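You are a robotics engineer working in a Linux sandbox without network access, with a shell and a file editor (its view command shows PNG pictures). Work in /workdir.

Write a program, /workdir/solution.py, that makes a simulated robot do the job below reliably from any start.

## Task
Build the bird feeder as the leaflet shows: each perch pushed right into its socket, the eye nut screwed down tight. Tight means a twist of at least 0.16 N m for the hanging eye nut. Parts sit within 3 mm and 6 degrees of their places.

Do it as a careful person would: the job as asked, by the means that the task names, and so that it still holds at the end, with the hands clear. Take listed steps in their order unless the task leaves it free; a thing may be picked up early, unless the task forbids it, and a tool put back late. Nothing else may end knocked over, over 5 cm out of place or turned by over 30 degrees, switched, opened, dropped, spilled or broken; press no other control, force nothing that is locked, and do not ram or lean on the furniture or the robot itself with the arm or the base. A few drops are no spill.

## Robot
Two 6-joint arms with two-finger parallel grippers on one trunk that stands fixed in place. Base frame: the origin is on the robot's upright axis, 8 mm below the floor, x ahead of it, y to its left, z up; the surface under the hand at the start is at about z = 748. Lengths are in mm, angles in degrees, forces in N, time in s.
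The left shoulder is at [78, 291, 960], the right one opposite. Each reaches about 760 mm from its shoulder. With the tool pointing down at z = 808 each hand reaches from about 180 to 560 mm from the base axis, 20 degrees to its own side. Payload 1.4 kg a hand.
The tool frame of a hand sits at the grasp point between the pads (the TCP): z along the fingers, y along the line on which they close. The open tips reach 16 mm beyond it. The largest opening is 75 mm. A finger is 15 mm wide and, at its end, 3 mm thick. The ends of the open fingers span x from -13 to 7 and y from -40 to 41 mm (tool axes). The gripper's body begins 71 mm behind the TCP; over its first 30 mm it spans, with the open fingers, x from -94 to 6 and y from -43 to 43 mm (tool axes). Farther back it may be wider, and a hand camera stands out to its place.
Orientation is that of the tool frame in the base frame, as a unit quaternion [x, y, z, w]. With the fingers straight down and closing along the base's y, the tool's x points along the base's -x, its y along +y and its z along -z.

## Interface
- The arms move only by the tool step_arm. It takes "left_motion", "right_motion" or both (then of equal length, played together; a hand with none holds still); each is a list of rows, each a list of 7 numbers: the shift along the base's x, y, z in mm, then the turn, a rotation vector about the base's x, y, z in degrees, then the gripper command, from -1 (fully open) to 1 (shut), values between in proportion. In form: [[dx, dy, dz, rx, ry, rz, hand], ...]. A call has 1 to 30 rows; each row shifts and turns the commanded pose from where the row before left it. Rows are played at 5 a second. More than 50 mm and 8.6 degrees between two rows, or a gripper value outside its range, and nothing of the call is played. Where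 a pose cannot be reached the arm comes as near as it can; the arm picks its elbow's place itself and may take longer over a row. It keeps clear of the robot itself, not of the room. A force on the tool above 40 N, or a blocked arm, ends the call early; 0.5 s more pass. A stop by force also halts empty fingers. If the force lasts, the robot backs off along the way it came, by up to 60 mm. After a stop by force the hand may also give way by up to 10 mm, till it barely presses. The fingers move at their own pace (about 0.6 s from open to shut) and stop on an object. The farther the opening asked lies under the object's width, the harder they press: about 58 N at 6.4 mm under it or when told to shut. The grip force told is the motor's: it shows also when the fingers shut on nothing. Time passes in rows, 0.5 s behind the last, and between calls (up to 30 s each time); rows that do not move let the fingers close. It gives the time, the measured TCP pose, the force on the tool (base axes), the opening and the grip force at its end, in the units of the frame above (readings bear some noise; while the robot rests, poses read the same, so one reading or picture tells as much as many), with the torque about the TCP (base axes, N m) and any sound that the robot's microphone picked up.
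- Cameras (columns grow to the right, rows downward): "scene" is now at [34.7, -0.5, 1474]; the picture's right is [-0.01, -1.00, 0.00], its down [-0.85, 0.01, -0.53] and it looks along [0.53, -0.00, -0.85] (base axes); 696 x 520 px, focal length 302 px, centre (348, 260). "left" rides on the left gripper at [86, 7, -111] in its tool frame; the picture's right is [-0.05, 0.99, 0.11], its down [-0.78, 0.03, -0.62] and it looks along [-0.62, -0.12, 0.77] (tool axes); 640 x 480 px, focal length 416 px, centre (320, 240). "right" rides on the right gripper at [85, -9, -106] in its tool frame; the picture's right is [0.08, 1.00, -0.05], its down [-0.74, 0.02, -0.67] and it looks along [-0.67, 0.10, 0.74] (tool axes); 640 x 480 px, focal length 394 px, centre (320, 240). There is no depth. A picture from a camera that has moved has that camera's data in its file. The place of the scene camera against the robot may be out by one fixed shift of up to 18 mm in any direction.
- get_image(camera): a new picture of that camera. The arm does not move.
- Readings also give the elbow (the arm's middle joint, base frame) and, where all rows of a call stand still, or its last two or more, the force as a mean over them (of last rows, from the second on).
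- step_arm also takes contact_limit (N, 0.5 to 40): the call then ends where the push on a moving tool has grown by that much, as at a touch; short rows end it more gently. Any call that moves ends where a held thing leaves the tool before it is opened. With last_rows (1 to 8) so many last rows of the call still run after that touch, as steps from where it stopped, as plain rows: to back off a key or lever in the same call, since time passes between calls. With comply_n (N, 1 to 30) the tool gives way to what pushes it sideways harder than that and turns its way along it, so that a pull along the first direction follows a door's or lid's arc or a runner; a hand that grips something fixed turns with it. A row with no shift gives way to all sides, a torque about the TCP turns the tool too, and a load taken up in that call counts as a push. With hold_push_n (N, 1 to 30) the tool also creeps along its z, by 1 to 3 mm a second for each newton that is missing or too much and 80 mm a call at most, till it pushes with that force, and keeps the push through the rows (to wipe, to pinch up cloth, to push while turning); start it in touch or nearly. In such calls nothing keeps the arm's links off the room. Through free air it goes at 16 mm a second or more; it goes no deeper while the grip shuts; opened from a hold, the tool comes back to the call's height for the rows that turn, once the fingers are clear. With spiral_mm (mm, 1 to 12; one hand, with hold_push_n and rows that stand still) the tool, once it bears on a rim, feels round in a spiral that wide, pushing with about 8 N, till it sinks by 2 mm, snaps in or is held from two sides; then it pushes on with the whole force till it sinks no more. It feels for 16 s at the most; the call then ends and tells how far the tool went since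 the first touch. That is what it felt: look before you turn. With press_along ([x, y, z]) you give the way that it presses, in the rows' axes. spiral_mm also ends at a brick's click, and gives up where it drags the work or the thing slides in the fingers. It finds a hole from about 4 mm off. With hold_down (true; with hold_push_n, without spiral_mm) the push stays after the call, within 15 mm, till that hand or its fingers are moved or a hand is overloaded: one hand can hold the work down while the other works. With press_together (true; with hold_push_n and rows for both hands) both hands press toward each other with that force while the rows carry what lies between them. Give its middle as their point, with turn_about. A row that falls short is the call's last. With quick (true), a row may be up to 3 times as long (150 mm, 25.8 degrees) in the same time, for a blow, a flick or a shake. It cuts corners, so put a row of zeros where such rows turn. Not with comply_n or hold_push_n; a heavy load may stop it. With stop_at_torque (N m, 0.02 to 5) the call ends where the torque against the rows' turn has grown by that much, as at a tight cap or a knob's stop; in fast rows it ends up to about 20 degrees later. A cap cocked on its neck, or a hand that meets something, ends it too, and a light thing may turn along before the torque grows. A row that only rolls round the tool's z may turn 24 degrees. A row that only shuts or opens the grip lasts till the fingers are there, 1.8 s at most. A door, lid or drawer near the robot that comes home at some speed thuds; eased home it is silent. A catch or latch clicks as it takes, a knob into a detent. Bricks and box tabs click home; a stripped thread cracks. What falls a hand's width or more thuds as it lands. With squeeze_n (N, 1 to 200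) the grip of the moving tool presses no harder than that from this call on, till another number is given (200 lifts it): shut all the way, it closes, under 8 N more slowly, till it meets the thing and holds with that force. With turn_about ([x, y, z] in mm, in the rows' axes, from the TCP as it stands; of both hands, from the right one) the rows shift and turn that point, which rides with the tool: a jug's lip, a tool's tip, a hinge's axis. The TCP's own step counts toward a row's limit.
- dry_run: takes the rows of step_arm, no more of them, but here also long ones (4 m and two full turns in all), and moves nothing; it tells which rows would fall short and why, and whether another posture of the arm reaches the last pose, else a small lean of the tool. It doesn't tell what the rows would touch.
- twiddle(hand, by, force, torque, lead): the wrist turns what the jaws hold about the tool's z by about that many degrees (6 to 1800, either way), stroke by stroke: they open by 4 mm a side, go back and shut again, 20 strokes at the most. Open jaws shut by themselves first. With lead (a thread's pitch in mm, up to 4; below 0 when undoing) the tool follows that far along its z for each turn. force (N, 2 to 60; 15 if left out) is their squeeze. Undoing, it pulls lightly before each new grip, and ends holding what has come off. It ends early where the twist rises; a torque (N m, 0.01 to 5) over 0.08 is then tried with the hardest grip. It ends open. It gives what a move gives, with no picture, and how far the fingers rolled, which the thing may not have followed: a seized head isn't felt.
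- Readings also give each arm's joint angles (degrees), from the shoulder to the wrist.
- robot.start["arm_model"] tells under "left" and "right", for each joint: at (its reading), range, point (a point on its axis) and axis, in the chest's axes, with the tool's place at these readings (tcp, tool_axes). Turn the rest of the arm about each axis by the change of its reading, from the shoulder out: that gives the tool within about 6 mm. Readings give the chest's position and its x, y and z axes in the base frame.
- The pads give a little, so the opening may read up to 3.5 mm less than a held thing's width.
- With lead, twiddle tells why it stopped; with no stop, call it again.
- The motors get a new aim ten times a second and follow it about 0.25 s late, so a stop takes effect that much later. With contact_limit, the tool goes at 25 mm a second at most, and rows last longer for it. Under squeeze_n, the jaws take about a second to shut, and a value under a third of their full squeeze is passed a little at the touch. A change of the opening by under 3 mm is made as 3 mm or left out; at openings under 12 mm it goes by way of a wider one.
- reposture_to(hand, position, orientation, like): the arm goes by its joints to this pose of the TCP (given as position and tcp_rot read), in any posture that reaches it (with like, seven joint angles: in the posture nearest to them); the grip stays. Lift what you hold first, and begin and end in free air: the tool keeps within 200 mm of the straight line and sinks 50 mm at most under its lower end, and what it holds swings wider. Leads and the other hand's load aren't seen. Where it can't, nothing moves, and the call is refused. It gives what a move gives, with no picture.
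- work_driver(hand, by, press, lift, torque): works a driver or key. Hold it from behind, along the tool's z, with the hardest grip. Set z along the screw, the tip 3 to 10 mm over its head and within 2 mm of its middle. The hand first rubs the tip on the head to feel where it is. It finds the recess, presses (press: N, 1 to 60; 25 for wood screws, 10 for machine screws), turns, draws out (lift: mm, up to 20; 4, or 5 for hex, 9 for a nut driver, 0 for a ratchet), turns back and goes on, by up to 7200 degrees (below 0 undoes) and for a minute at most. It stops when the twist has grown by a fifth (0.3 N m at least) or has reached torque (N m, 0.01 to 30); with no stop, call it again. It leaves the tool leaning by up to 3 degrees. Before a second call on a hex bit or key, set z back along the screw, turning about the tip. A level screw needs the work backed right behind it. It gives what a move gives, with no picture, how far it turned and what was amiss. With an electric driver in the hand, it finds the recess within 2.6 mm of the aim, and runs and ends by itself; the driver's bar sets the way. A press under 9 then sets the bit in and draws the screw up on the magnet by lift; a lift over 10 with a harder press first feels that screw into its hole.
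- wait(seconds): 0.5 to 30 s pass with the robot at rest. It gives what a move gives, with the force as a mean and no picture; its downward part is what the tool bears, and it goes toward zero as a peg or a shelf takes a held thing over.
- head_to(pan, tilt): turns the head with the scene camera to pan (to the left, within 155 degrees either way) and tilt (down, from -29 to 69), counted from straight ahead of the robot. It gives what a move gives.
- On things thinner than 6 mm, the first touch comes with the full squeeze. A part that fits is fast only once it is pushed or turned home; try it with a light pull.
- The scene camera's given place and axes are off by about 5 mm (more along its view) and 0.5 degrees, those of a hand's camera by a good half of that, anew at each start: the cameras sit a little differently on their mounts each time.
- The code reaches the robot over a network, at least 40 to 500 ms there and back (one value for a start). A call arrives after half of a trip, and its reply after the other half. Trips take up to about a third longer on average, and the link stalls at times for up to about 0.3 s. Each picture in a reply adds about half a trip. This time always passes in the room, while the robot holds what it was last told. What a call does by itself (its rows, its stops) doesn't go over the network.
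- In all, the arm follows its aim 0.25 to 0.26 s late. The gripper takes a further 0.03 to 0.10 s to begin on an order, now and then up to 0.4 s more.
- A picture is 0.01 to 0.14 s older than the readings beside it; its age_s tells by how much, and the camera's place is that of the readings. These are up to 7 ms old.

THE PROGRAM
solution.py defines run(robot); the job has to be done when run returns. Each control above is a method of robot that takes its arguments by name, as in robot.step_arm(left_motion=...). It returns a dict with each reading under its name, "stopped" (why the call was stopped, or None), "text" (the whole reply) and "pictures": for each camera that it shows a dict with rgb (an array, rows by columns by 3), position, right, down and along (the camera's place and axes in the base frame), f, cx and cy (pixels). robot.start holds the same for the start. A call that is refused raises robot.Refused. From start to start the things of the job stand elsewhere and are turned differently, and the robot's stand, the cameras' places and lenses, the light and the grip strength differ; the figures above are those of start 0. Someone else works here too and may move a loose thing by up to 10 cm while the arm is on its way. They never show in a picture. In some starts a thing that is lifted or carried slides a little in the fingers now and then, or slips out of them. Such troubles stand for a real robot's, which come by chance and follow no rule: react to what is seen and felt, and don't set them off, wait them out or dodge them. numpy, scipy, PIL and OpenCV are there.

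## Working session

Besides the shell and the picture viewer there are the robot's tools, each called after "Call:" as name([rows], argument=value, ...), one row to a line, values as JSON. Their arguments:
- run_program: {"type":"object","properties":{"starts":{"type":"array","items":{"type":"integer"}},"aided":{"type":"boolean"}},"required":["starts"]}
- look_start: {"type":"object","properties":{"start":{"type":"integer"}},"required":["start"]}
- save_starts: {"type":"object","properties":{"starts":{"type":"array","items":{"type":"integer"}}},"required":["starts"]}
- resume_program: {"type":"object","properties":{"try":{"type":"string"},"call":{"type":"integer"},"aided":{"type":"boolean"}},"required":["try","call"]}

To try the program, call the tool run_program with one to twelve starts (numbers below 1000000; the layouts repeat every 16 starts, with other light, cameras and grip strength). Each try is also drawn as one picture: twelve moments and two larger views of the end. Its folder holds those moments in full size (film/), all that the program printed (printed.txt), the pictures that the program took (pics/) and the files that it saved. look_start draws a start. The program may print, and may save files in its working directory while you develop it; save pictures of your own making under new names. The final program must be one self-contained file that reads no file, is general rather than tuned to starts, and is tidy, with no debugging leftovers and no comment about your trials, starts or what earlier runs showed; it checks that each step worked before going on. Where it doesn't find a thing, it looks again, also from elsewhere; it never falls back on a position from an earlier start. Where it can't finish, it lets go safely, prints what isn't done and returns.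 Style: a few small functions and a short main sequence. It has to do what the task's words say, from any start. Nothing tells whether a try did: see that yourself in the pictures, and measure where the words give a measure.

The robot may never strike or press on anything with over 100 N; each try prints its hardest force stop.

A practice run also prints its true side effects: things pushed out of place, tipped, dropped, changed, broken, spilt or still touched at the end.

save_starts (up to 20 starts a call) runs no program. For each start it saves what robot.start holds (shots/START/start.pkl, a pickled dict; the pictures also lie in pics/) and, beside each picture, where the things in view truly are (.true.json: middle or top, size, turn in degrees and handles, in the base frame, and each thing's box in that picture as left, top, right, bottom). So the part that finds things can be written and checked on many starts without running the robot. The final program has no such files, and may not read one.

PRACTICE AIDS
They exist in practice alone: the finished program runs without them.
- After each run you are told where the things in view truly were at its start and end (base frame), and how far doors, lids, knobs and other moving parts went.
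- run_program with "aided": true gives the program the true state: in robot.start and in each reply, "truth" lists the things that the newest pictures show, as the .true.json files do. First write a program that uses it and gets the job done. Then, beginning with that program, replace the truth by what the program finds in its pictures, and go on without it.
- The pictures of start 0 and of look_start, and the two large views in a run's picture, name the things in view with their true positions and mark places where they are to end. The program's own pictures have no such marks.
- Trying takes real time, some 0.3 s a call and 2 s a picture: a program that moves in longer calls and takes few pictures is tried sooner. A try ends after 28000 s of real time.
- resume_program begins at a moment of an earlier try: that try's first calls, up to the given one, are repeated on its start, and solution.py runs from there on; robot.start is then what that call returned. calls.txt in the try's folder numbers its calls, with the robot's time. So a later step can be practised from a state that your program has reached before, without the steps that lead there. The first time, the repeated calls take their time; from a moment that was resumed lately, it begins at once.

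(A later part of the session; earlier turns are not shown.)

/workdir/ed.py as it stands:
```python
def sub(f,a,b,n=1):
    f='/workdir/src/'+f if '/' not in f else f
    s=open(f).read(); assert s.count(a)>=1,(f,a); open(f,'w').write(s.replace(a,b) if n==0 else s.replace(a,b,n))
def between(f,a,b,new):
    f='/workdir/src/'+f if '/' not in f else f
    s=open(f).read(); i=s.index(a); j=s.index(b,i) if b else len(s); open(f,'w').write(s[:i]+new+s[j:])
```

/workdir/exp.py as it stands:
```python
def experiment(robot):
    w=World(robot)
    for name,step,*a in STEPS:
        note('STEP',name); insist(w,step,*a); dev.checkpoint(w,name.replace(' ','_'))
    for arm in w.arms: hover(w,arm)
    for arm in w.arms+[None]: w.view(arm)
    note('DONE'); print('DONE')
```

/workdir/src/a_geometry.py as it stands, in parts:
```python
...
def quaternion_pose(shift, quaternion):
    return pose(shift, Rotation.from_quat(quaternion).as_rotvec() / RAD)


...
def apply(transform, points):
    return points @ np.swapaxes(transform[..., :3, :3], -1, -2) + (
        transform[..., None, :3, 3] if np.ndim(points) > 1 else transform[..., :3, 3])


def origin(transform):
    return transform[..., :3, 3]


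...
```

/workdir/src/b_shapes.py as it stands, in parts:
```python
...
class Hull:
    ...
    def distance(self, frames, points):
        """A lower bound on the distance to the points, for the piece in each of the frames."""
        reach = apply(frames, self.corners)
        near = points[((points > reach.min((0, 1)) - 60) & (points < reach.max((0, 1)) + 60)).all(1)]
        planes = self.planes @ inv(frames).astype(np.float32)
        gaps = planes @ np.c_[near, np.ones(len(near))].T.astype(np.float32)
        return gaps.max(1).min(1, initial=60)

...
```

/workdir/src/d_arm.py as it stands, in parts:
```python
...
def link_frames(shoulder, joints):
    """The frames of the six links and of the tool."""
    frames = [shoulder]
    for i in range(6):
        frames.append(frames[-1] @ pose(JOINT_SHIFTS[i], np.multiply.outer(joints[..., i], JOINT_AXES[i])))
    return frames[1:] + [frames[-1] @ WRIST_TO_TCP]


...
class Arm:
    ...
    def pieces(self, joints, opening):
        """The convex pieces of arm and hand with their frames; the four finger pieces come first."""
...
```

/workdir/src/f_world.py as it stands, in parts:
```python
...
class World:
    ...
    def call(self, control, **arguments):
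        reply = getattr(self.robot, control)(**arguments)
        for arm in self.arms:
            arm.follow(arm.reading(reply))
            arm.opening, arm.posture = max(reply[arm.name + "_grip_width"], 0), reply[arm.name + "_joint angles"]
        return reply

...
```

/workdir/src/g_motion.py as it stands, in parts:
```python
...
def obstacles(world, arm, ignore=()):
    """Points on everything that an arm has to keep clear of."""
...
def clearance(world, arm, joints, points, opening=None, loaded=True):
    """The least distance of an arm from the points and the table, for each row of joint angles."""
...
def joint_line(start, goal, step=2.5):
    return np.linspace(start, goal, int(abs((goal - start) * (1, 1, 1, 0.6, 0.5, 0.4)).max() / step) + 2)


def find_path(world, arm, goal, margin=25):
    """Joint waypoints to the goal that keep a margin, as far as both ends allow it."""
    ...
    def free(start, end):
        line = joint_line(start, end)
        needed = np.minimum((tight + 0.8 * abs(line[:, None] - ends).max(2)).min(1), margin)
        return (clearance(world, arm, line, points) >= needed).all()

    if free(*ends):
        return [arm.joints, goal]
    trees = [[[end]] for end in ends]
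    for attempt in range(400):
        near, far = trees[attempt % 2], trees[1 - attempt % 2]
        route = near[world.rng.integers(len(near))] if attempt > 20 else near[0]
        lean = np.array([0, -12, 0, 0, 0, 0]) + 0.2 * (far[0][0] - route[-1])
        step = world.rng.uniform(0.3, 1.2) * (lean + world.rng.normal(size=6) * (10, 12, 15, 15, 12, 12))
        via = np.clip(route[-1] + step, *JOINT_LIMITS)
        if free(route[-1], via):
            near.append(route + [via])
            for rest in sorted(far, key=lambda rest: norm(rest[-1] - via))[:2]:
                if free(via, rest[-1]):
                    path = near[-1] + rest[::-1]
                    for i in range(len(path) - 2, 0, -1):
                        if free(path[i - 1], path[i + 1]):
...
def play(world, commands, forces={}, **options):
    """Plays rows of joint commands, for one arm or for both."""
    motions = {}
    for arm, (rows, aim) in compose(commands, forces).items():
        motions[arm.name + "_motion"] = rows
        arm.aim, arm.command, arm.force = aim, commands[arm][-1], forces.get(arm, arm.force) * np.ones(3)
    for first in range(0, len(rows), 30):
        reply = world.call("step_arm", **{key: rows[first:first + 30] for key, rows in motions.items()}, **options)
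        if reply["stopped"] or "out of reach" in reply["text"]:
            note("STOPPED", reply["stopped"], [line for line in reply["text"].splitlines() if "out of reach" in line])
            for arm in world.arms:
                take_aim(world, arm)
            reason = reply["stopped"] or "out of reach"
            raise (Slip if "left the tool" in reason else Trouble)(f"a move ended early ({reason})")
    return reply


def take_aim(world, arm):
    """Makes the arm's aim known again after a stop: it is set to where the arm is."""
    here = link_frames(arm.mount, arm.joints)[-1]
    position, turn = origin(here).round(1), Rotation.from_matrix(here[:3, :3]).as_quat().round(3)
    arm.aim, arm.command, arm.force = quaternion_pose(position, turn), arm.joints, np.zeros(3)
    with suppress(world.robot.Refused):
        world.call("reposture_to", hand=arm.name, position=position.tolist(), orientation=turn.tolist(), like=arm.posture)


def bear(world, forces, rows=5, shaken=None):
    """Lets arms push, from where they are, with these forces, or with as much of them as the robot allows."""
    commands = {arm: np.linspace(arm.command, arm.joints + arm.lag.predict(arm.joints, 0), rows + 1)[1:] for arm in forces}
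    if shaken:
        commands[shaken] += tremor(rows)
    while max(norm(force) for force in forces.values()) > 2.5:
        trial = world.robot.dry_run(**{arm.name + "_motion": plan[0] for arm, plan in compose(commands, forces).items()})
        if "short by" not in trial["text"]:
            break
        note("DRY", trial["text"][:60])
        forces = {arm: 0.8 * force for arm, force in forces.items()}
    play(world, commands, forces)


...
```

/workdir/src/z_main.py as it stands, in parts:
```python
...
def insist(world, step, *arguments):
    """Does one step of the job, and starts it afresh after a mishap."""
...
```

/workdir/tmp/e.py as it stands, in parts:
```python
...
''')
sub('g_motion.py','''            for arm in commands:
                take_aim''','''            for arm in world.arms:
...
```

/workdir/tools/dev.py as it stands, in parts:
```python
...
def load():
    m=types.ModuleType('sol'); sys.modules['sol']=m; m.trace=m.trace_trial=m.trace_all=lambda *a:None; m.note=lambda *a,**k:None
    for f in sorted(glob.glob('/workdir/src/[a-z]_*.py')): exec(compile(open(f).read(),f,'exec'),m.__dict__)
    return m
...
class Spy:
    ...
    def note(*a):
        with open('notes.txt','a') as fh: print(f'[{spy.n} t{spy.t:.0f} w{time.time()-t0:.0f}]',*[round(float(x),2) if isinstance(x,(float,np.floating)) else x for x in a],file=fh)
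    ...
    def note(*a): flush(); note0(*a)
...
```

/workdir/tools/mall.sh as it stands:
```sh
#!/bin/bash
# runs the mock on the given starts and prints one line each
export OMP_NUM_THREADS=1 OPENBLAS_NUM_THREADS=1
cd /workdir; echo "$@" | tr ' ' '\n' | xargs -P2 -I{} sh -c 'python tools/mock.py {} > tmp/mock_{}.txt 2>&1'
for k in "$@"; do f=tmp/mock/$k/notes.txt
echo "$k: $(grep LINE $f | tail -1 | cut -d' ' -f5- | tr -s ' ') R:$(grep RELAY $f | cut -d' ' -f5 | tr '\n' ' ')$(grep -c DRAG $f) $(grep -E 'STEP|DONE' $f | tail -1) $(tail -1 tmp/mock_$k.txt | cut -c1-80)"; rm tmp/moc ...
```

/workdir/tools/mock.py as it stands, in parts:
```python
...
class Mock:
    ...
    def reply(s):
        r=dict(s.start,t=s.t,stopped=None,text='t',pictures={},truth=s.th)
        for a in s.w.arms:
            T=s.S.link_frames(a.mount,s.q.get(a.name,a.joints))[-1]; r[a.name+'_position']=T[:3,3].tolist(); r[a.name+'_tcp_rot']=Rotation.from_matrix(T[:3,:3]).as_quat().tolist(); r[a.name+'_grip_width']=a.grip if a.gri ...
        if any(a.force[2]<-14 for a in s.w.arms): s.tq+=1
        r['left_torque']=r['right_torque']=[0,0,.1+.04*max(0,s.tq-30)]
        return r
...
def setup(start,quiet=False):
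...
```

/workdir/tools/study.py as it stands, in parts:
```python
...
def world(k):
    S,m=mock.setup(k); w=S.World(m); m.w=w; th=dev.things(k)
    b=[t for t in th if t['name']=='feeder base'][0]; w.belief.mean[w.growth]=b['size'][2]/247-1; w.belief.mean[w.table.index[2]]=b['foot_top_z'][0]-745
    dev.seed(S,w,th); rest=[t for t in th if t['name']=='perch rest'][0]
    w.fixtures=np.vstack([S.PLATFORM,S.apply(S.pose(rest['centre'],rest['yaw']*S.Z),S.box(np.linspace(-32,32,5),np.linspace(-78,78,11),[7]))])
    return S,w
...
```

View /workdir/tmp/m.png

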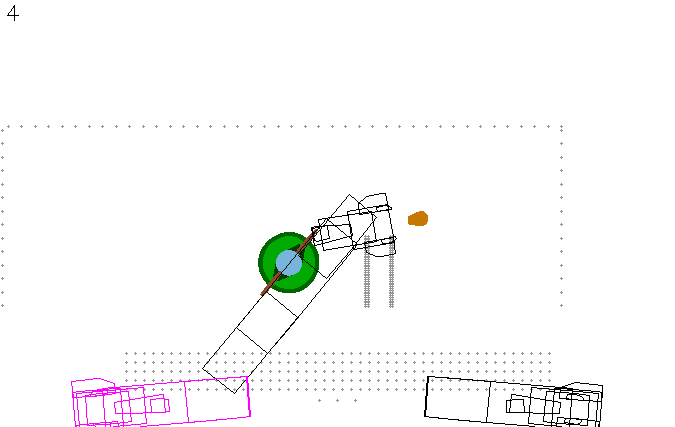

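```bash
cd /workdir && export OMP_NUM_THREADS=1 && cat > tmp/fp.py <<'E'
import sys,os; sys.path.insert(0,'/workdir/tools'); import dev,mock,numpy as np,traceback,pickle
S,m=mock.setup(4); dev.checkpoint=lambda *a,**k:None
exec(compile(open('/workdir/exp.py').read(),'/workdir/exp.py','exec'),S.__dict__)
S.recover=lambda w:1/0
try: S.experiment(dev.rig(S,m,False))
except Exception as e:
    w=m.w; w.robot=None; pickle.dump(w,open('/workdir/tmp/fp.pkl','wb'))
E
python tmp/fp.py; cat > tmp/fp2.py <<'E'
import sys,os,time; sys.path.insert(0,'/workdir/tools'); import dev,numpy as np,pickle
np.set_printoptions(suppress=True,linewidth=200,precision=1)
S=dev.load(); w=pickle.load(open('/workdir/tmp/fp.pkl','rb')); a=w.arms[0]; P=S.obstacles(w,a)
def gaps(q): return np.array([min(h.distance(f,P)[0],S.apply(f,h.corners)[...,2].min()-w.level) for h,f in a.pieces(q[None],a.opening)])
print(gaps(a.joints))
for i in range(6):
    for d in (-5,5): print(i,d,gaps(a.joints+np.eye(6)[i]*d))
goal=np.array([95,-16.59,98.73,77.86,0,0])
for mg in (25,12,5):
  for k in range(3):
    t=time.time(); p=S.find_path(w,a,goal,mg); print(mg,None if p is None else len(p),round(time.time()-t,1))
E
python tmp/fp2.py
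```

```text
[44.  21.4 54.9 41.6 60.  17.3 12.1 24.4 12.  10.7 60. ]
0 -5 [26.2 38.8 38.1 38.5 60.  34.5 35.9 27.4 18.8 23.5 60. ]
0 5 [44.  39.6 60.  39.1 36.6  7.8 -2.8 24.8 10.   9.3 60. ]
1 -5 [60.  60.  60.  60.  60.  42.9 -0.4  1.8 37.7 36.2 60. ]
1 5 [-5.  -2.1 15.7 14.8 30.7 36.6  5.9 -6.3 -9.4 -8.2 60. ]
2 -5 [51.1 50.4 60.  60.  60.  35.5 15.8 14.5 35.6 27.2 60. ]
2 5 [13.5 11.1 29.7 21.2 47.5 16.6 10.8  7.2 -9.4 -2.2 60. ]
3 -5 [45.9 38.3 60.  41.2 60.  21.  19.4 24.  14.3 10.6 60. ]
3 5 [31.6 17.2 39.1 39.1 49.  15.5  5.6 23.   9.2 10.7 60. ]
4 -5 [41.4 16.8 60.  42.8 55.7 18.5  6.9 22.1 12.  10.7 60. ]
4 5 [44.  30.  44.  41.7 60.  16.3 17.5 26.9 12.  10.7 60. ]
5 -5 [41.9 23.7 52.3 41.1 60.  19.6 12.1 23.9 12.  10.7 60. ]
5 5 [46.2 18.7 59.5 42.6 60.  17.2 12.2 25.1 12.  10.7 60. ]
25 None 2.6
25 None 2.5
25 None 2.5
12 None 2.5
12 None 2.4
12 None 2.4
5 None 2.5
5 None 2.5
5 None 2.4
```

```bash
cd /workdir && export OMP_NUM_THREADS=1 PYTHONPATH=$PYTHONPATH:/workdir && python - <<'E'
from ed import *
sub('g_motion.py','''        route = near[world.rng.integers(len(near))] if attempt > 20 else near[0]
''','''        route = near[world.rng.integers(len(near), size=2).max()] if attempt > 20 else near[0]
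''')
sub('g_motion.py','''        step = world.rng.uniform(0.3, 1.2) * (lean''','''        step = world.rng.uniform(0.3, 1.1) ** 2 * (lean''')
E
sed -i 's/range(3)/range(8)/; /^for i in range(6)/,+1d' tmp/fp2.py; python tmp/fp2.py
```

```text
[44.  21.4 54.9 41.6 60.  17.3 12.1 24.4 12.  10.7 60. ]
25 None 2.4
25 3 0.4
25 None 2.4
25 None 2.3
25 None 2.4
25 None 2.2
25 None 2.3
25 None 2.3
12 None 2.5
12 None 2.3
12 None 2.4
12 None 2.5
12 None 2.5
12 None 2.5
12 None 2.4
12 None 2.3
5 None 2.6
5 None 2.6
5 None 2.5
5 None 2.5
5 None 2.5
5 None 2.6
5 3 0.6
5 None 2.5
```

```bash
cd /workdir && export OMP_NUM_THREADS=1 PYTHONPATH=$PYTHONPATH:/workdir && python - <<'E'
from ed import *
sub('g_motion.py','''        step = world.rng.uniform(0.3, 1.1) ** 2 * (lean + world.rng.normal(size=6) * (10, 12, 15, 15, 12, 12))
        via = np.clip(route[-1] + step, *JOINT_LIMITS)
''','''        steps = world.rng.uniform(0.4, 1.1) ** 2 * (lean + world.rng.normal(size=(12, 6)) * (10, 12, 15, 15, 12, 12))
        vias = np.clip(route[-1] + steps, *JOINT_LIMITS)
        via = vias[clearance(world, arm, vias, points).argmax()]
''')
E
python tmp/fp2.py
```

```text
[44.  21.4 54.9 41.6 60.  17.3 12.1 24.4 12.  10.7 60. ]
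25 None 3.9
25 None 3.6
25 3 0.4
25 None 3.6
25 4 3.2
25 None 3.8
25 None 3.6
25 None 3.9
12 None 3.8
12 None 3.8
12 None 3.8
12 None 3.8
12 None 3.8
12 None 3.8
12 None 3.6
12 None 3.7
5 None 3.7
5 3 1.6
5 None 3.7
5 3 1.2
5 None 3.6
5 None 3.6
5 3 3.0
5 3 1.6
```

```bash
cd /workdir && export OMP_NUM_THREADS=1 PYTHONPATH=$PYTHONPATH:/workdir && cat > tmp/fp3.py <<'E'
exec(open('/workdir/tmp/fp2.py').read().split('for mg')[0])
q=a.joints; rng=np.random.default_rng(0)
for i in range(12):
    v=np.clip(q+rng.normal(size=(40,6))*3,*S.JOINT_LIMITS); c=S.clearance(w,a,v,P); q=v[c.argmax()]; print(q,gaps(q),S.clearance(w,a,S.joint_line(q,goal),P).min())
for k in range(20):
    p=S.find_path(w,a,goal,25)
    if p: print(np.array(p))
E
python tmp/fp3.py
```

```text
[44.  21.4 54.9 41.6 60.  17.3 12.1 24.4 12.  10.7 60. ]
[-46.5  49.1  81.2   0.1  28.7  28.3] [57.6 60.  60.  60.  60.  60.  48.  45.8 40.5 39.6 60. ] -2.5474853515625
[-47.1  47.5  72.4   0.5  25.5  25.3] [60. 60. 60. 60. 60. 60. 60. 60. 60. 60. 60.] 27.651763916015625
[-49.3  46.5  76.5   0.5  23.1  25.7] [60. 60. 60. 60. 60. 60. 60. 60. 60. 60. 60.] 16.60400390625
[-50.4  46.6  72.7  -0.3  18.7  24. ] [60. 60. 60. 60. 60. 60. 60. 60. 60. 60. 60.] 18.062713623046875
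[-58.   45.6  75.   -1.4  14.2  25. ] [60. 60. 60. 60. 60. 60. 60. 60. 60. 60. 60.] 11.6552734375
[-62.   46.5  79.1  -2.5  10.4  20.4] [60. 60. 60. 60. 60. 60. 60. 60. 60. 60. 60.] -4.02655029296875
[-59.5  47.   76.3  -5.9  10.2  21.3] [60. 60. 60. 60. 60. 60. 60. 60. 60. 60. 60.] 9.62982177734375
[-64.1  42.2  76.7  -8.4  14.1  17. ] [60. 60. 60. 60. 60. 60. 60. 60. 60. 60. 60.] 15.5816650390625
[-64.2  41.3  72.5  -4.1  18.8  15.3] [60. 60. 60. 60. 60. 60. 60. 60. 60. 60. 60.] 26.749435424804688
[-63.3  39.9  69.5   1.2  18.3  21. ] [60. 60. 60. 60. 60. 60. 60. 60. 60. 60. 60.] 35.66188049316406
[-58.7  37.1  68.2  -1.2  14.1  22.8] [60. 60. 60. 60. 60. 60. 60. 60. 60. 60. 60.] 49.93658447265625
[-58.   37.4  68.2  -5.1  13.7  22.1] [60. 60. 60. 60. 60. 60. 60. 60. 60. 60. 60.] 53.87554931640625
[[-39.5  49.8  85.    2.3  30.4  29.2]
 [-43.8  40.1  61.9  -8.2  35.   26.1]
 [ 95.  -16.6  98.7  77.9   0.    0. ]]
[[-39.5  49.8  85.    2.3  30.4  29.2]
 [-47.3  38.3  82.5 -17.6  21.2   9.3]
 [  7.2  -5.2  76.4  31.6  36.1  -3. ]
 [ 95.  -16.6  98.7  77.9   0.    0. ]]
```

```bash
cd /workdir && export OMP_NUM_THREADS=1 PYTHONPATH=$PYTHONPATH:/workdir && python - <<'E'
from ed import *
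between('g_motion.py','''        route = near[world.rng.integers''','''        if free(route[-1], via):''','''        route = near[world.rng.integers(len(near))] if attempt > 20 else near[0]
        lean = np.array([0, -12, 0, 0, 0, 0]) + world.rng.uniform(-0.05, 0.25, (8, 1)) * (far[0][0] - route[-1])
        steps = world.rng.uniform(0.3, 1.2) * (lean + world.rng.normal(size=(8, 6)) * (10, 12, 15, 15, 12, 12))
        vias = np.clip(route[-1] + steps, *JOINT_LIMITS)
        via = vias[clearance(world, arm, vias, points).argmax()]
''')
E
sed -n 28,60p src/g_motion.py; python tmp/fp2.py
```

```text
    """Joint waypoints to the goal that keep a margin, as far as both ends allow it."""
    points, ends = obstacles(world, arm), np.array([arm.joints, goal])
    tight = np.minimum(clearance(world, arm, ends, points) - 3, margin)

    def free(start, end):
        line = joint_line(start, end)
        needed = np.minimum((tight + 0.8 * abs(line[:, None] - ends).max(2)).min(1), margin)
        return (clearance(world, arm, line, points) >= needed).all()

    if free(*ends):
        return [arm.joints, goal]
    trees = [[[end]] for end in ends]
    for attempt in range(400):
        near, far = trees[attempt % 2], trees[1 - attempt % 2]
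        route = near[world.rng.integers(len(near))] if attempt > 20 else near[0]
        lean = np.array([0, -12, 0, 0, 0, 0]) + world.rng.uniform(-0.05, 0.25, (8, 1)) * (far[0][0] - route[-1])
        steps = world.rng.uniform(0.3, 1.2) * (lean + world.rng.normal(size=(8, 6)) * (10, 12, 15, 15, 12, 12))
        vias = np.clip(route[-1] + steps, *JOINT_LIMITS)
        via = vias[clearance(world, arm, vias, points).argmax()]
        if free(route[-1], via):
            near.append(route + [via])
            for rest in sorted(far, key=lambda rest: norm(rest[-1] - via))[:2]:
                if free(via, rest[-1]):
                    path = near[-1] + rest[::-1]
                    for i in range(len(path) - 2, 0, -1):
                        if free(path[i - 1], path[i + 1]):
                            del path[i]
                    return path[::-1] if attempt % 2 else path
    return None


def rows_to(arm, commands):
    """step_arm rows through joint commands, and the aim they end at. They are rounded as the robot rounds them."""
[44.  21.4 54.9 41.6 60.  17.3 12.1 24.4 12.  10.7 60. ]
25 4 0.3
25 3 0.0
25 3 0.4
25 4 0.1
25 3 0.3
25 3 0.1
25 3 0.0
25 3 0.6
12 3 0.1
12 4 0.1
12 3 0.2
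12 4 0.3
12 4 0.4
12 3 0.5
12 3 0.0
12 3 0.1
5 3 0.1
5 3 0.0
5 3 0.1
5 3 0.1
5 3 0.1
5 3 0.1
5 3 0.3
5 3 0.1
```

```bash
cd /workdir && ls runs | tail -3; d=$(ls -d runs/037*|head -1); tail -25 $d/calls.txt | cut -c1-220; tail -25 $d/notes.txt | cut -c1-200; grep -l -i refus runs/03[3-7]*/calls.txt
```

```text
036_start34
036_start41
037_start22
157 371.8 s dry_run
158 372.3 s dry_run
159 372.8 s dry_run
160 377.7 s step_arm
161 378.2 s get_image
162 380.3 s step_arm
163 380.7 s get_image
164 382.4 s get_image
165 383.0 s dry_run
166 383.5 s dry_run
167 383.9 s dry_run
168 384.3 s dry_run
169 384.8 s dry_run
170 385.2 s dry_run
171 385.7 s dry_run
172 388.6 s step_arm
173 389.1 s get_image
174 389.8 s dry_run
175 390.3 s dry_run
176 390.7 s dry_run
177 393.7 s step_arm
178 394.1 s get_image
179 394.8 s dry_run
180 397.9 s step_arm
181 398.4 s get_image
[151 t363 w201] relaxed [ 3.64  2.72 -0.03]
[157 t371 w218] DRY right hand would fall short: row 6, 8, 10, 12 (row 6: the ar
[158 t371 w219] DRY right hand would fall short: row 8, 10, 12, 14, 16, 18 (row 
[165 t380 w238] DRY left hand would fall short: row 1, 2, 3, 4, 5, 6, 7, 8, 9 (r
[166 t380 w238] DRY left hand would fall short: row 1, 2, 3, 4, 5, 6, 7, 8, 9, 1
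[167 t380 w239] DRY left hand would fall short: row 1, 2, 3, 4, 5, 6, 7, 8, 9, 1
[168 t380 w240] DRY left hand would fall short: row 2, 3, 4, 5, 6, 7, 8, 9, 10 (
[169 t380 w241] DRY left hand would fall short: row 2, 3, 6, 7, 8, 9 (row 2: the
[170 t380 w241] DRY left hand would fall short: row 8 (row 8: the arm would meet
[174 t389 w249] DRY left hand would fall short: row 1, 2, 3 (row 1: the arm woul
[175 t389 w250] DRY left hand would fall short: row 1, 2, 3, 4 (row 1: the arm w
[181 t398 w269] Traceback (most recent call last):
  File "solution.py", line 6, in run
    try: ns['experiment'](dev.rig(S,robot))
         ~~~~~~~~~~~~~~~~^^^^^^^^^^^^^^^^^^
  File "/workdir/exp.py", line 22, in experiment
    fit_perch(w,0)
    ~~~~~~~~~^^^^^
  File "/workdir/src/j_perch.py", line 195, in fit_perch
    push_home(world, socket, arm, turn)
    ~~~~~~~~~^^^^^^^^^^^^^^^^^^^^^^^^^^
  File "/workdir/exp.py", line 20, in push
    raise SystemError('end')
SystemError: end
```

```bash
cd /workdir && tools/mall.sh 4 0 1 2 3 5 6 7 8 9 10 11 12 13 14 15
```

```text
4: 140 [0 0 0 0 0 0 0 0 0 0 0 0 0 0 3 2 0 0] R:nut 0 [540 t1015 w15] DONE 
0: 80 [0 0 0 0 0 0 1 0 5 3 4 0 0 0 0 0 0 0] R:nut 0 [555 t1057 w17] DONE 
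1: 100 [0 0 0 0 0 0 0 4 7 6 7 7 4 2 0 0 0 0] R:nut 0 [554 t1095 w19] DONE 
2: 80 [0 0 1 0 0 0 0 2 3 0 0 0 0 2 0 0 0 0] R:nut 0 [553 t1066 w17] DONE 
3: 100 [0 0 0 0 0 0 0 4 4 4 5 5 2 0 0 0 0 0] R:nut 0 [563 t1099 w17] DONE 
5: 100 [1 0 0 0 0 1 2 3 2 1 4 4 0 0 0 0 2 0] R:nut 0 [564 t1087 w19] DONE 
6: 100 [1 0 1 0 0 0 0 5 5 6 7 6 5 2 0 0 0 0] R:nut 0 [549 t1054 w18] DONE 
7: 70 [0 0 0 0 0 0 3 5 0 0 1 0 0 0 0 0 0 0] R:nut 0 [552 t1062 w16] DONE 
8: 80 [0 0 0 0 0 1 4 5 6 1 1 3 0 0 0 0 1 0] R:tube nut 0 [573 t1100 w16] DONE 
9: 90 [0 0 0 0 0 0 2 2 4 5 0 0 0 0 0 0 0 0] R:ring ring tube 0 [574 t1102 w18] DONE 
10: 80 [0 0 0 0 0 0 0 0 3 2 1 0 2 2 1 0 0 0] R:nut 0 [551 t1059 w17] DONE 
11: 110 [0 0 0 0 0 0 0 2 0 0 3 4 1 0 0 0 0 0] R:0 [533 t1006 w12] DONE 
12: 60 [1 0 0 0 0 2 3 2 1 0 1 0 0 0 0 0 0 1] R:0 [544 t1061 w14] DONE 
13: 100 [0 0 0 0 0 0 4 5 5 5 5 5 3 0 0 0 0 0] R:0 [530 t1015 w14] DONE 
14: 110 [0 0 0 0 0 0 0 0 0 3 0 4 2 2 0 0 0 0] R:nut 0 [543 t1023 w14] DONE 
15: 120 [0 0 1 0 1 0 0 0 0 2 0 0 2 0 0 0 0 0] R:nut 1 [561 t1076 w17] DONE 
```

```bash
cd /workdir && grep -h -A0 -E "STOPPED|LAG" runs/03[3-6]*/notes.txt | cut -c1-260 | head -40; for d in runs/03[3-6]*; do echo $d $(grep -c -E "STOPPED" $d/notes.txt) $(grep -c -E "LAG" $d/notes.txt) $(grep -c reposture $d/calls.txt); done | grep -v " 0 0 0"
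```

```text
[156 t343 w491] LAG [0.07 0.5  0.48 1.24 3.54 0.34]
--
[99 t223 w257] STOPPED stopped in row 1 (left hand): the held thing left the tool; the commanded pose is now the measured one []
--
[105 t240 w267] LAG [-5.07 -0.1   0.39 -0.05 -2.79 -2.04]
--
[628 t1336 w1993] STOPPED stopped in row 1 (right hand): the held thing left the tool; the commanded pose is now the measured one []
--
[72 t150 w192] STOPPED stopped in row 4 (left hand): the held thing left the tool; the commanded pose is now the measured one []
--
[228 t572 w777] STOPPED None ['left hand out of reach, approached as far as the arm can: row 13 (row 13: the arm would meet the other arm; short by 4.0 mm and 0.0 degrees)', 'right hand out of reach, approached as far as the arm can: row 13 (row 13: the arm wo
--
[235 t592 w816] LAG [71.91 18.4  69.6  10.07 11.63 -0.41]
--
[241 t606 w832] STOPPED None ['right hand out of reach, approached as far as the arm can: row 1 (row 1: the arm is stretched; short by 35.0 mm and 5.0 degrees)']
--
[236 t486 w720] LAG [-12.54   6.48 -30.57   2.39   4.61  -0.65]
--
[273 t571 w830] LAG [-11.19   7.45 -26.14   2.1    4.25  -0.18]
--
[310 t657 w940] LAG [-10.19   3.35 -22.32   1.78   3.52  -0.62]
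--
[346 t741 w1041] LAG [ -8.72   5.7  -21.77   1.7    3.37  -0.3 ]
--
[171 t365 w478] STOPPED stopped in row 2 (left hand): the held thing left the tool; the commanded pose is now the measured one []
--
[722 t1652 w3200] STOPPED stopped in row 17 (left hand): the held thing left the tool; the commanded pose is now the measured one []
--
[300 t612 w892] LAG [-10.72  -5.09 -23.15  -1.48   3.56  -0.32]
--
[778 t1603 w2745] STOPPED stopped in row 19 (right hand): the held thing left the tool; the commanded pose is now the measured one []
--
[783 t1609 w2758] STOPPED None ['right hand out of reach, approached as far as the arm can: row 7 (row 7: the arm would meet the other arm; short by 5.0 mm and 0.0 degrees)']
--
[837 t1741 w2916] STOPPED stopped in row 18 (right hand): the held thing left the tool; the commanded pose is now the measured one []
--
[877 t1829 w3047] STOPPED stopped in row 1 (right hand): the held thing left the tool; the commanded pose is now the measured one []
--
[954 t1952 w3297] STOPPED None ['right hand out of reach, approached as far as the arm can: row 6 (row 6: the arm would meet the other arm; short by 11.0 mm and 0.0 degrees)']
runs/034_start17 0 1 1
runs/034_start18 1 1 2
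runs/034_start25 1 0 1
runs/036_start23 1 0 2
runs/036_start24 2 1 3
runs/036_start27 0 4 4
runs/036_start29 1 0 2
runs/036_start30 1 0 2
runs/036_start41 5 1 11
```

```bash
cd /workdir && export OMP_NUM_THREADS=1 PYTHONPATH=$PYTHONPATH:/workdir && python - <<'E'
from ed import *
between('g_motion.py','def take_aim','def bear','''def take_aim(world, arm, stopped=False):
    """Makes the arm's aim known again by setting it to where the arm is, as a stop does roughly by itself."""
    joints, here = arm.joints, link_frames(arm.mount, arm.joints)[-1]
    position, turn = origin(here).round(1), Rotation.from_matrix(here[:3, :3]).as_quat().round(3)
    try:
        world.call("reposture_to", hand=arm.name, position=position.tolist(), orientation=turn.tolist(), like=arm.posture)
    except world.robot.Refused:
        note("REFUSED")
        if not stopped:
            return
    arm.aim, arm.command, arm.force = quaternion_pose(position, turn), joints, np.zeros(3)


''')
sub('g_motion.py','''                take_aim(world, arm)
            reason''','''                take_aim(world, arm, reply["stopped"])
            reason''')
E
cat src/m_survey.py src/l_detect.py; tools/n.sh 036 23 66 130 170 settle
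```

```text
# ---------------------------------------------------------------- looking round

LOOKOUTS = [(-28, 370), (-35, 220), (5, 370), (10, 220), (35, 220)]


def scan(world, arm, standard):
    """Checks the known parts in a new picture and searches it for the missing ones."""
    view = world.view(arm)
    if world.stack:
        seek_stack(world, [view], (0, 12, 50))
    for perch in world.loose("perch"):
        perch.loosen((8, 0, 0.3, 0, 0.3, 0))
    shares = fit_all(view, world.parts)
    patches = Scan(view)
    for part in world.loose():
        presence = patches.presence(part)
        if presence is not None and shares[part] is not None and (presence < 0.15 or shares[part] < 0.6 - 0.1 * (presence > 0.5)):
            note("LOST", part.kind, presence, shares[part], origin(part.pose()))
            world.lose(part)
    for part in sorted(world.missing, key=lambda part: KIT.index(part.kind)):
        detect(view, part, standard)


def survey(world, thorough):
    """Looks with the head, then with the hands from above: everywhere, or until nothing is missing."""
    for standard in (1.85, 1.65, 1.45):
        for arm in world.arms:
            hover(world, arm)
        for pan in (0, 28, -28):
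            world.call("head_to", pan=pan, tilt=56)
            scan(world, None, standard)
        for arm in world.arms:
            for lookout in LOOKOUTS:
                if thorough or world.missing:
                    hover(world, arm, *lookout)
                    scan(world, arm, standard)
            hover(world, arm)
        if not world.missing:
            return
        thorough = False
    raise Trouble(f"a {world.missing[0].kind} is nowhere to be seen")


def map_room(world):
    """Takes the space among the parts as free table, and fences off what lies beyond it and the perches' rest."""
    centres = np.array([origin(part.pose())[:2] for part in world.parts], np.float32)
    world.area = ConvexHull(centres).equations
    frame = pose(world.level * Z, wrap(azimuth(world.grain) + 90, 180) * Z)
    spread = apply(inv(frame), scenery(world)[:-len(world.fixtures)])
    (near, right, _), (far, left, _) = spread.min(0) - (0, 250, 0), spread.max(0) + (60, 250, 0)
    heights = np.arange(0, 241, 40)
    fence = np.vstack([box([far], np.arange(right, left, 30), heights), box(np.arange(near, far, 30), (right, left), heights)])
    perches = np.array([perch.pose() for perch in world.loose("perch")])
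    yaws = azimuth(perches[:, :3, 0])
    rest = pose(np.r_[origin(perches).mean(0)[:2], world.level], (yaws[0] + np.median(wrap(yaws - yaws[0], 180))) * Z)
    world.rest = rest @ slide(X, np.median(origin(inv(rest) @ perches)[:, 0]))
    rails = box((-30, -24, 24, 30), np.arange(-78, 79, 4), [15.5])
    world.fixtures = np.vstack([PLATFORM, apply(frame, fence), apply(world.rest, rails)])
    world.stack = world.loose("base")
    note("ROOM", azimuth(frame[:3, 0]), world.scale, world.level)


# ---------------------------------------------------------------- finding loose parts

# Weights on log RGB that give about 1 for a part against the table, the least that they give,
# and the range of the part's brightness against the table.
TINTS = {"base": ((-2, 2, 0), 0.4, -9, 0.1), "roof": ((-2, 2, 0), 0.4, -9, 0.1), "ring": ((-2, 2, 0), 0.4, -9, -0.25),
         "lid": ((1.6, -1.6, 0), 0.42, -9, 0), "cone": ((0.7, 1, -1.7), -0.1, -0.2, 9), "tube": ((-3, -0.4, 3), 0.3, -0.45, 9),
         "nut": ((1.2, 1, -2.2), 0.1, -9, 0.15), "perch": ((0, 0.7, 0.7), 0, -0.5, 9)}
ODDNESS = np.float32([(-6.6, 6.6, 0), (1.65, 1.65, -3.3), (0, 2.3, 0)])


def over_rest(world, point):
    """Whether a point is over the perches' rest; until that is mapped, any point may be."""
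    return world.rest is None or (abs(apply(inv(world.rest), point)) < (30, 85, 99)).all()


def centroid(polygon):
    moments = cv2.moments(polygon)
    return np.array([moments["m10"], moments["m01"]]) / (moments["m00"] + 1e-9)


def overlap(first, second, excused=0):
    common = cv2.intersectConvexConvex(first, second)[0]
    return common / max(cv2.contourArea(first) + cv2.contourArea(second) - common - excused, common + 1e-9)


class Scan:
    """A view seen as patches that stand out from the table, whose grain is taken out of the picture."""

    def __init__(self, view):
        self.view, self.world, self.camera = view, view.world, view.camera.pose()
        self.plane = np.r_[np.c_[view.focal * np.eye(2), view.centre], [Z]] @ (inv(self.camera) @ self.world.table.pose())[:3, [0, 1, 3]]
        tones, free = np.log(cv2.GaussianBlur(view.rgb.astype(np.float32), (0, 0), 0.8) + 8), self.open_to_sight()
        spots = box(np.arange(200, 800, 7), np.arange(-600, 601, 7), [1])
        spots = spots[(spots @ self.world.area.T).max(1) < 40]
        spots = spots[sample(np.pad(np.float32(free[1:-1, 1:-1]), 1), self.pixels(spots[None]))[0] > 0.9]
        self.tones = None
        if len(spots) > 60:
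            tones -= np.median(sample(tones, self.pixels(spots[None]))[0], 0)
            self.table = norm(np.diff(tones), axis=2) < 0.25
            if self.world.grain is None:
                self.world.grain = self.grain(tones, spots)
            self.tones = tones - self.bare_table(tones, free & self.table & (tones[..., 1] > -0.35))
            self.oddness = np.sqrt(cv2.GaussianBlur(((self.tones @ ODDNESS.T) ** 2).sum(2), (0, 0), 0.8))
            self.backdrop = cv2.dilate(self.wider_than(np.uint8(self.oddness > 0.35), 65), np.ones((3, 3), np.uint8)) > 0

    def pixels(self, spots):
        image = spots @ self.plane.T
        return image[..., :2] / np.maximum(image[..., 2:], 1e-3)

    def grain(self, tones, spots):
        """The direction in which the table's colour changes least."""
        ways = spin(Z, np.arange(0, 180, 0.5))[:, None, :3, 0]
        ahead, behind = (sample(tones, self.pixels(spots + length * ways)) for length in (12, -12))
        return ways[np.minimum(norm(ahead - behind, axis=2), 0.15).mean(1).argmin(), 0]

    def bare_table(self, tones, bare):
        """The table's own colour at each pixel: the mean of the bare table along the grain."""
        layers = np.dstack([tones, bare]) * bare[..., None]
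        total = sum(cv2.warpPerspective(layers, self.plane @ (np.eye(3) + np.outer(length * self.world.grain, Z)) @ inv(self.plane),
                                        bare.shape[::-1]) for length in np.r_[-75:-20:10, 25:80:10])
        return total[..., :3] / (total[..., 3:] + 0.2)

    def silhouette(self, kind, place):
        cloud = CLOUDS[kind][CLOUDS[kind][:, 2] < (12 if kind == "base" else 99)] * self.world.scale
        return cv2.convexHull(self.view.project(apply(inv(self.camera) @ place, cloud)).clip(-3000, 3000).astype(np.float32))

    def filled(self, polygon, growth=0):
        mask = cv2.fillConvexPoly(np.zeros(self.view.rgb.shape[:2], np.uint8), np.rint(polygon).astype(np.int32), 1)
        return cv2.dilate(mask, np.ones((2 * growth + 1,) * 2, np.uint8)) > 0

    def open_to_sight(self, *ignore):
        """The pixels that neither the robot nor a known part covers."""
        covered = [self.filled(self.silhouette(part.kind, part.pose()), 1) for part in self.world.parts if part not in ignore]
        return np.isinf(self.view.robot_depth) & ~np.any(covered, 0)

    def wider_than(self, cue, width):
        """What is left of a cue where things narrower than so many millimetres are taken out."""
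        size = int(width * self.view.focal / (origin(self.camera)[2] - self.world.level)) | 1
        return cv2.morphologyEx(cue, cv2.MORPH_OPEN, np.ones((size, size), np.uint8))

    def likeness(self, kind):
        likeness = self.tones @ np.float32(TINTS[kind][0])
        return likeness - self.wider_than(likeness, 12) if kind == "perch" else likeness

    def presence(self, part):
        """How well a part stands out where it is believed to be; None if that can't be seen."""
        polygon = self.silhouette(part.kind, part.pose())
        inside, around = (self.filled(polygon, growth) & self.open_to_sight(part) for growth in (0, 7))
        if self.tones is None or inside.sum() < 0.7 * cv2.contourArea(polygon) + 5 or around.sum() < inside.sum() + 20:
            return None
        return max(np.clip(cue[inside], 0, 1).mean() - np.clip(np.median(cue[around & ~inside]), 0, 1)
                   for cue in (self.likeness(part.kind), self.oddness))

    def on_plane(self, pixel, height):
        ray = self.camera[:3, :3] @ np.r_[(pixel - self.view.centre) / self.view.focal, 1]
        return origin(self.camera) + ray * (self.world.level + height - origin(self.camera)[2]) / min(ray[2], -1e-3)

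    def patches(self, kind):
        """The outlines and the strength of patches that have about a part's colour and size and lie on the table."""
        likeness, free, (_, least, darkest, brightest) = self.likeness(kind), self.open_to_sight(), TINTS[kind]
        cues = likeness, likeness * ~self.backdrop, self.oddness, self.oddness * ~self.backdrop
        for mask in [cue > level for cue in cues for level in (0.25, 0.37, 0.55, 0.8, 1.1)]:
            for contour in cv2.findContours(np.uint8(mask & free), cv2.RETR_LIST, cv2.CHAIN_APPROX_SIMPLE)[0]:
                if cv2.contourArea(contour, oriented=True) > -12:
                    continue
                polygon = cv2.convexHull(np.float32(contour + [(0.5, 0), (-0.5, 0), (0, 0.5), (0, -0.5)]).reshape(-1, 2))
                spot = self.on_plane(centroid(polygon), 15)
                expected = self.silhouette(kind, pose(spot - 15 * Z) @ stances(self.world, kind)[0])
                if 180 < spot[0] < 900 and abs(spot[1]) < 700 and 0.35 < cv2.contourArea(polygon) / (cv2.contourArea(expected) + 1) < 2.2:
                    inside, around = self.filled(polygon), self.filled(polygon, 6) & ~self.filled(polygon, 2)
                    strength = min(likeness[inside].mean(), 1)
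                    if (strength > least and darkest < np.median(self.tones[inside, 1]) < brightest
                            and free[inside].mean() > 0.8 and self.table[around].mean() > 0.4):
                        yield polygon, strength

    def stances(self, kind):
        """Parts are taken to have fallen over only once the work has begun."""
        return stances(self.world, kind)[:None if self.world.stack else 1]

    def covers(self, kind, polygon):
        """Poses in which a part lies centred on a patch."""
        lift = (REST_HEIGHT - 4) * (kind == "perch" and over_rest(self.world, self.on_plane(centroid(polygon), REST_HEIGHT)))
        for stance in self.stances(kind):
            height = apply(stance, CLOUDS[kind])[:, 2].clip(0, 58).mean() + lift
            spot = self.on_plane(centroid(polygon), height)
            for yaw in range(0, 360, 15) if stance[2, 2] < 0.7 else range(0, 180, {"ring": 10, "perch": 5}.get(kind, 180)):
                place = pose(spot + (lift - height) * Z, yaw * Z) @ stance
                yield pose(spot - self.on_plane(centroid(self.silhouette(kind, place)), height)) @ place

    def completed(self, kind, polygon, place):
        """The best overlap with a patch, and the pose for it, if the rest of the part may lie where it can't be made out."""
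        blind, trials = (self.backdrop | ~self.open_to_sight()) & ~self.filled(polygon), []
        for shifted in pose(box(range(-14, 15, 7), range(-14, 15, 7), [0])) @ place:
            silhouette = self.silhouette(kind, shifted)
            trials.append((overlap(polygon, silhouette, 0.7 * np.count_nonzero(blind & self.filled(silhouette))), shifted))
        return max(trials, key=lambda trial: trial[0])

    def candidates(self, kind):
        """For the best patches, a score and the pose in which a part covers them best."""
        found, best = [], []
        for polygon, strength in self.patches(kind):
            bonus = (0.5 if kind == "perch" else 0.3) * strength
            for place in self.covers(kind, polygon):
                found.append((overlap(polygon, self.silhouette(kind, place)) + bonus, bonus, polygon, place))
        for score, bonus, polygon, place in sorted(found, key=lambda entry: -entry[0]):
            if score > 0.65 and len(best) < 6 * len(self.stances(kind)) and all(
                    norm(origin(place) - origin(other)) > 20 or place[:3, 2] @ other[:3, 2] < 0.7 for _, other in best):
                score, place = self.completed(kind, polygon, place)
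                best.append((score + bonus, place))
        return best


def in_row(world, place, others):
    """Whether another perch lies beside this place, as they do on their rest."""
    return any(abs(local[0, 0]) > 0.94 and abs(local[0, 3]) < 20 and abs(abs(local[1, 3]) - 36) < 8
               for local in [inv(place) @ other for other in others + [perch.pose() for perch in world.loose("perch")]])


def sighted(view, part, place):
    """Tells the belief that a part lies on the table in the direction in which a camera sees this place."""
    part.lay(place, 4)
    part.scatter(100)
    ray = unit(apply(inv(place), origin(view.camera.pose())))
    view.world.belief.tighten(relative_jacobian(view, part)[:3], (np.eye(3) - np.outer(ray, ray)) / 12)


def detect(view, part, standard):
    """Searches a picture for a missing part. It is taken to be at the best patch, if that is up to the standard."""
    world, scan, trials = view.world, Scan(view), []
    before, candidates = world.belief.state(), scan.candidates(part.kind) if scan.tones is not None else []
    for score, place in candidates:
        if part.kind == "perch" and not in_row(world, place, [other for _, other in candidates]):
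            score -= 0.3
        sighted(view, part, place)
        world.parts.append(part)
        trials.append((score + (fit(view, part) or 0), part.nominal, world.belief.state()))
        trace_trial(view, part, score, trials[-1][0] - score)
        world.parts.remove(part)
        world.belief.restore(before)
    score, part.nominal, state = max(trials, key=lambda trial: trial[0], default=(0, part.nominal, None))
    if score > standard + 0.4 * (view.camera is world.head and len(scan.stances(part.kind)) > 1):
        world.belief.restore(state)
        part.scatter(3, 6)
        world.missing.remove(part)
        world.parts.append(part)
        note("found", part.kind, score, origin(part.pose()))


68 look67 left ring:.89/4
69 grip ring 55.0 [ 0.8 -1.91 0.81 -0.07 -0.46 -0.17]
72 STOPPED stopped in row 4 (left hand): the held thing left the tool; the commanded pose is now the measured one []
74 TROUBLE a move ended early (stopped in row 4 (left hand): the held thing left the tool; the commanded pose is now the measured one)
81 look81 scene base:.68/1 cone:.82/5
81 seek base [0.75]
83 look81 scene base:.67/0 roof:.90/0 ring:.86/1 lid:.80/0 cone:.90/1 perch:.95/0 perch:.92/1 perch:.98/0 tube:.71/1 nut:.73/0 tube:.76/2 perch:.99/2
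83 look83 scene base:.68/1 cone:.97/0
83 seek base [0.83]
85 look83 scene base:.67/0 roof:.93/0 ring:.84/0 lid:.85/0 cone:.97/0 perch:.92/0 perch:.86/0 perch:.97/0 tube:.78/1 nut:.87/0 tube:.76/1 perch:.95/1
85 look85 scene base:.66/0 cone:.94/0
85 seek base [0.8]
87 look85 scene base:.66/0 roof:.89/0 ring:.84/1 lid:.80/0 cone:.91/0 perch:.98/1 perch:.97/1 perch:.99/0 tube:.69/1 nut:.65/0 tube:.78/0 perch:.94/1
87 look87 left base:.82/1 cone:.96/3
87 seek base [0.89]
89 look87 left base:.82/0 roof:.97/1 lid:.74/0 cone:.97/1 perch:.86/6 perch:.90/2 perch:.89/0 tube:.72/8 nut:.87/5 tube:.63/2 perch:.90/3
89 look89 left base:.75/1
89 seek base [0.75]
91 look89 left base:.74/0 roof:.96/0 ring:.83/2 lid:.77/3 perch:.86/2 perch:.78/1 perch:.76/2 tube:.64/2 nut:.71/2 tube:.61/1 perch:.80/3
91 look91 left
91 seek base [0. 0. 0.]
93 look91 left ring:.80/3 tube:.73/9
93 look93 left
93 seek base [0. 0. 0.]
95 look93 left ring:.82/1 tube:.66/6
95 look95 left
95 seek base [0. 0. 0.]
98 look95 left ring:.86/0
98 look98 right base:.91/2 cone:.96/3
98 seek base [0.93]
100 look98 right base:.90/1 roof:.96/10 ring:.87/4 cone:.97/2 tube:.80/1 tube:.74/3
100 look100 right base:.83/0 cone:.92/4
100 seek base [0.87]
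102 look100 right base:.83/0 roof:.97/4 ring:.87/0 cone:.92/1 tube:.81/0 tube:.73/0
102 look102 right base:.91/3 cone:.94/6
102 seek base [0.92]
104 look102 right base:.90/0 roof:.97/8 lid:.91/7 cone:.94/1 tube:.81/0
104 look104 right base:.89/0 cone:.97/1
104 seek base [0.93]
106 look104 right base:.88/0 roof:.97/3 lid:.89/2 cone:.97/1 perch:.92/2 perch:.87/3 nut:.88/2 tube:.70/0 perch:.99/1
106 look106 right
106 seek base [0. 0. 0.]
111 look106 right roof:.96/0 lid:.91/0 perch:.91/1 nut:.81/0 perch:.93/1
111 look111 scene base:.65/0 cone:.93/0
111 seek base [0.79]
111 look111 scene base:.65/0 roof:.92/0 ring:.89/0 lid:.79/0 cone:.93/0 perch:.94/0 perch:.93/0 perch:.97/0 tube:.72/0 nut:.73/0 tube:.87/0 perch:.88/0
111 found ring 1.76 [617.34 79.54 739.94]
113 look113 scene base:.67/0 cone:.88/0
113 seek base [0.78]
115 look113 scene base:.66/0 roof:.94/0 ring:.81/0 lid:.82/0 cone:.86/0 perch:.93/0 perch:.84/0 perch:.90/0 tube:.74/0 nut:.85/0 tube:.75/0 perch:.85/0 ring:.70/0
115 look115 scene base:.64/0 cone:.93/0
115 seek base [0.79]
117 look115 scene base:.64/0 roof:.89/0 ring:.85/0 lid:.82/0 cone:.93/0 perch:.95/0 perch:.97/0 perch:.97/0 tube:.71/0 nut:.64/0 tube:.84/0 perch:.94/0 ring:.70/0
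117 FETCH ring 11.63 right 57.07 58.0
120 look120 right ring:.65/6 tube:.85/14 ring:.31/6!
120 TROUBLE the ring is not where it was
127 look127 scene base:.64/0 cone:.88/0
127 seek base [0.76]
129 look127 scene base:.65/0 roof:.92/0 ring:.87/0 lid:.82/0 cone:.88/0 perch:.96/0 perch:.96/0 perch:.95/0 tube:.72/0 nut:.72/0 tube:.78/0 perch:.97/0
129 look129 scene base:.67/0 cone:.93/0
129 seek base [0.8]
```

```bash
cd /workdir && cat tools/refit.py | head -40; cat > exp.py <<'E'
def experiment(robot):
    import pickle,zlib
    RUN,N='036_start23',81
    with open(f'/workdir/runs/{RUN}/views.pkl','rb') as fh:
        while True:
            n,name,z=pickle.load(fh)
            if n==N: break
    w=pickle.loads(zlib.decompress(z)); w.robot=robot; robot.n=N; w.rest=None
    insist(w,recover)
    for kind in ('ring','tube','ring'):
        note('STEP',kind); insist(w,stack,kind)
    note('DONE'); print('DONE')
E
cp exp.py tmp/exp_tip.py; sed -n 79,83p runs/036_start23/calls.txt
```

```text
import sys,pickle,glob,cv2,os; sys.path.insert(0,'/workdir/tools'); from jj import *
np.set_printoptions(precision=2,suppress=True,linewidth=200)
def files(d): return [f for f in sorted(glob.glob(d+'/pics/*.png'),key=lambda f:int(os.path.basename(f).split('_')[0])) if '/000_' not in f]
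def pictures(d):
    L=[(n,k['camera'],r['pictures'][k['camera']]) for n,c,k,r in log(d) if c=='get_image']
    return [(n,name,dict(p,file=f)) for (n,name,p),f in zip(L,files(d)[-len(L):])]
def viewof(w,name,p):
    p=dict(p,rgb=cv2.imread(p['file'])[...,::-1].copy())
    arm={a.name:a for a in w.arms}.get(name)
    if arm: arm.follow(S.camera_pose(p)@S.inv(arm.camera_mount))
    else: w.head.nominal=S.camera_pose(p)
    return S.View(w,p,arm.camera if arm else w.head)
def worlds(d):
    import zlib; V={}
    with open(d+'/views.pkl','rb') as f:
        while 1:
            try: n,name,z=pickle.load(f); V[n]=z
            except EOFError: return lambda n: pickle.loads(zlib.decompress(V[n]))
def notes(d):
    import re; return [(int(m[1]),m[2]) for l in open(d+'/notes.txt') for m in [re.match(r'\[(\d+) \S+ \S+ (.*)',l)] if m]
79 164.0 s step_arm
80 165.5 s head_to
81 165.6 s get_image
82 167.9 s head_to
83 168.0 s get_image
```

Call:
resume_program(try="036_start23", call=81, aided=true)

```text
start 23: the program ran to its end; ended at 448 s after 131 calls; force stops 0; side effects: none; picture: runs/038_start23/film.png
truly, at the start (base frame, mm): feeder base middle [504.0, -155.0, 858.0], turned -117.0 degrees; seed cone middle [341.0, -185.0, 756.0], turned -103.0 degrees; port ring middle [480.0, 238.0, 768.0], turned -62.0 degrees; wooden perch middle [336.0, -286.0, 756.0], turned 77.0 degrees; wooden perch middle [369.0, -294.0, 756.0], turned 77.0 degrees; seed tube middle [692.0, -189.0, 764.0], turned 159.0 degrees; port ring middle [686.0, 80.0, 768.0], turned 63.0 degrees; wooden perch middle [402.0, -301.0, 756.0], turned 74.0 degrees; wooden perch middle [435.0, -309.0, 756.0], turned 77.0 degrees; seed tube middle [487.0, 59.0, 764.0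], turned 119.0 degrees; tube lid middle [536.0, -495.0, 751.0], turned 65.0 degrees; rain roof middle [583.0, -313.0, 757.0], turned 179.0 degrees; hanging eye nut middle [380.0, -392.0, 747.0], turned 102.0 degrees; perch rest middle [385.0, -298.0, 748.0], turned -103.0 degrees
truly, at the end (base frame, mm): feeder base middle [504.0, -155.0, 858.0], turned -117.0 degrees; seed cone middle [504.0, -156.0, 760.0], turned -157.0 degrees; port ring middle [504.0, -155.0, 862.0], turned -109.0 degrees; wooden perch middle [336.0, -286.0, 756.0], turned 77.0 degrees; wooden perch middle [369.0, -294.0, 756.0], turned 77.0 degrees; seed tube middle [504.0, -155.0, 817.0], turned 180.0 degrees; port ring middle [504.0, -155.0, 772.0], turned -111.0 degrees; wooden perch middle [402.0, -301.0, 756.0], turned 74.0 degrees; wooden perch middle [435.0, -309.0, 756.0], turned 77.0 degrees; seed tube middle [487.0, 59.0, 764.0], turned 119.0 degrees; tube lid middle [536.0, -495.0, 751.0], turned 65.0 degrees; rain roof middle [583.0, -313.0, 757.0], turned 179.0 degrees; hanging eye nut middle [380.0, -392.0, 747.0], turned 102.0 degrees; perch rest middle [385.0, -298.0, 748.0], turned -103.0 degrees; leaflet middle [874.0, -134.0, 883.0], turned -105.0 degrees
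DONE
```

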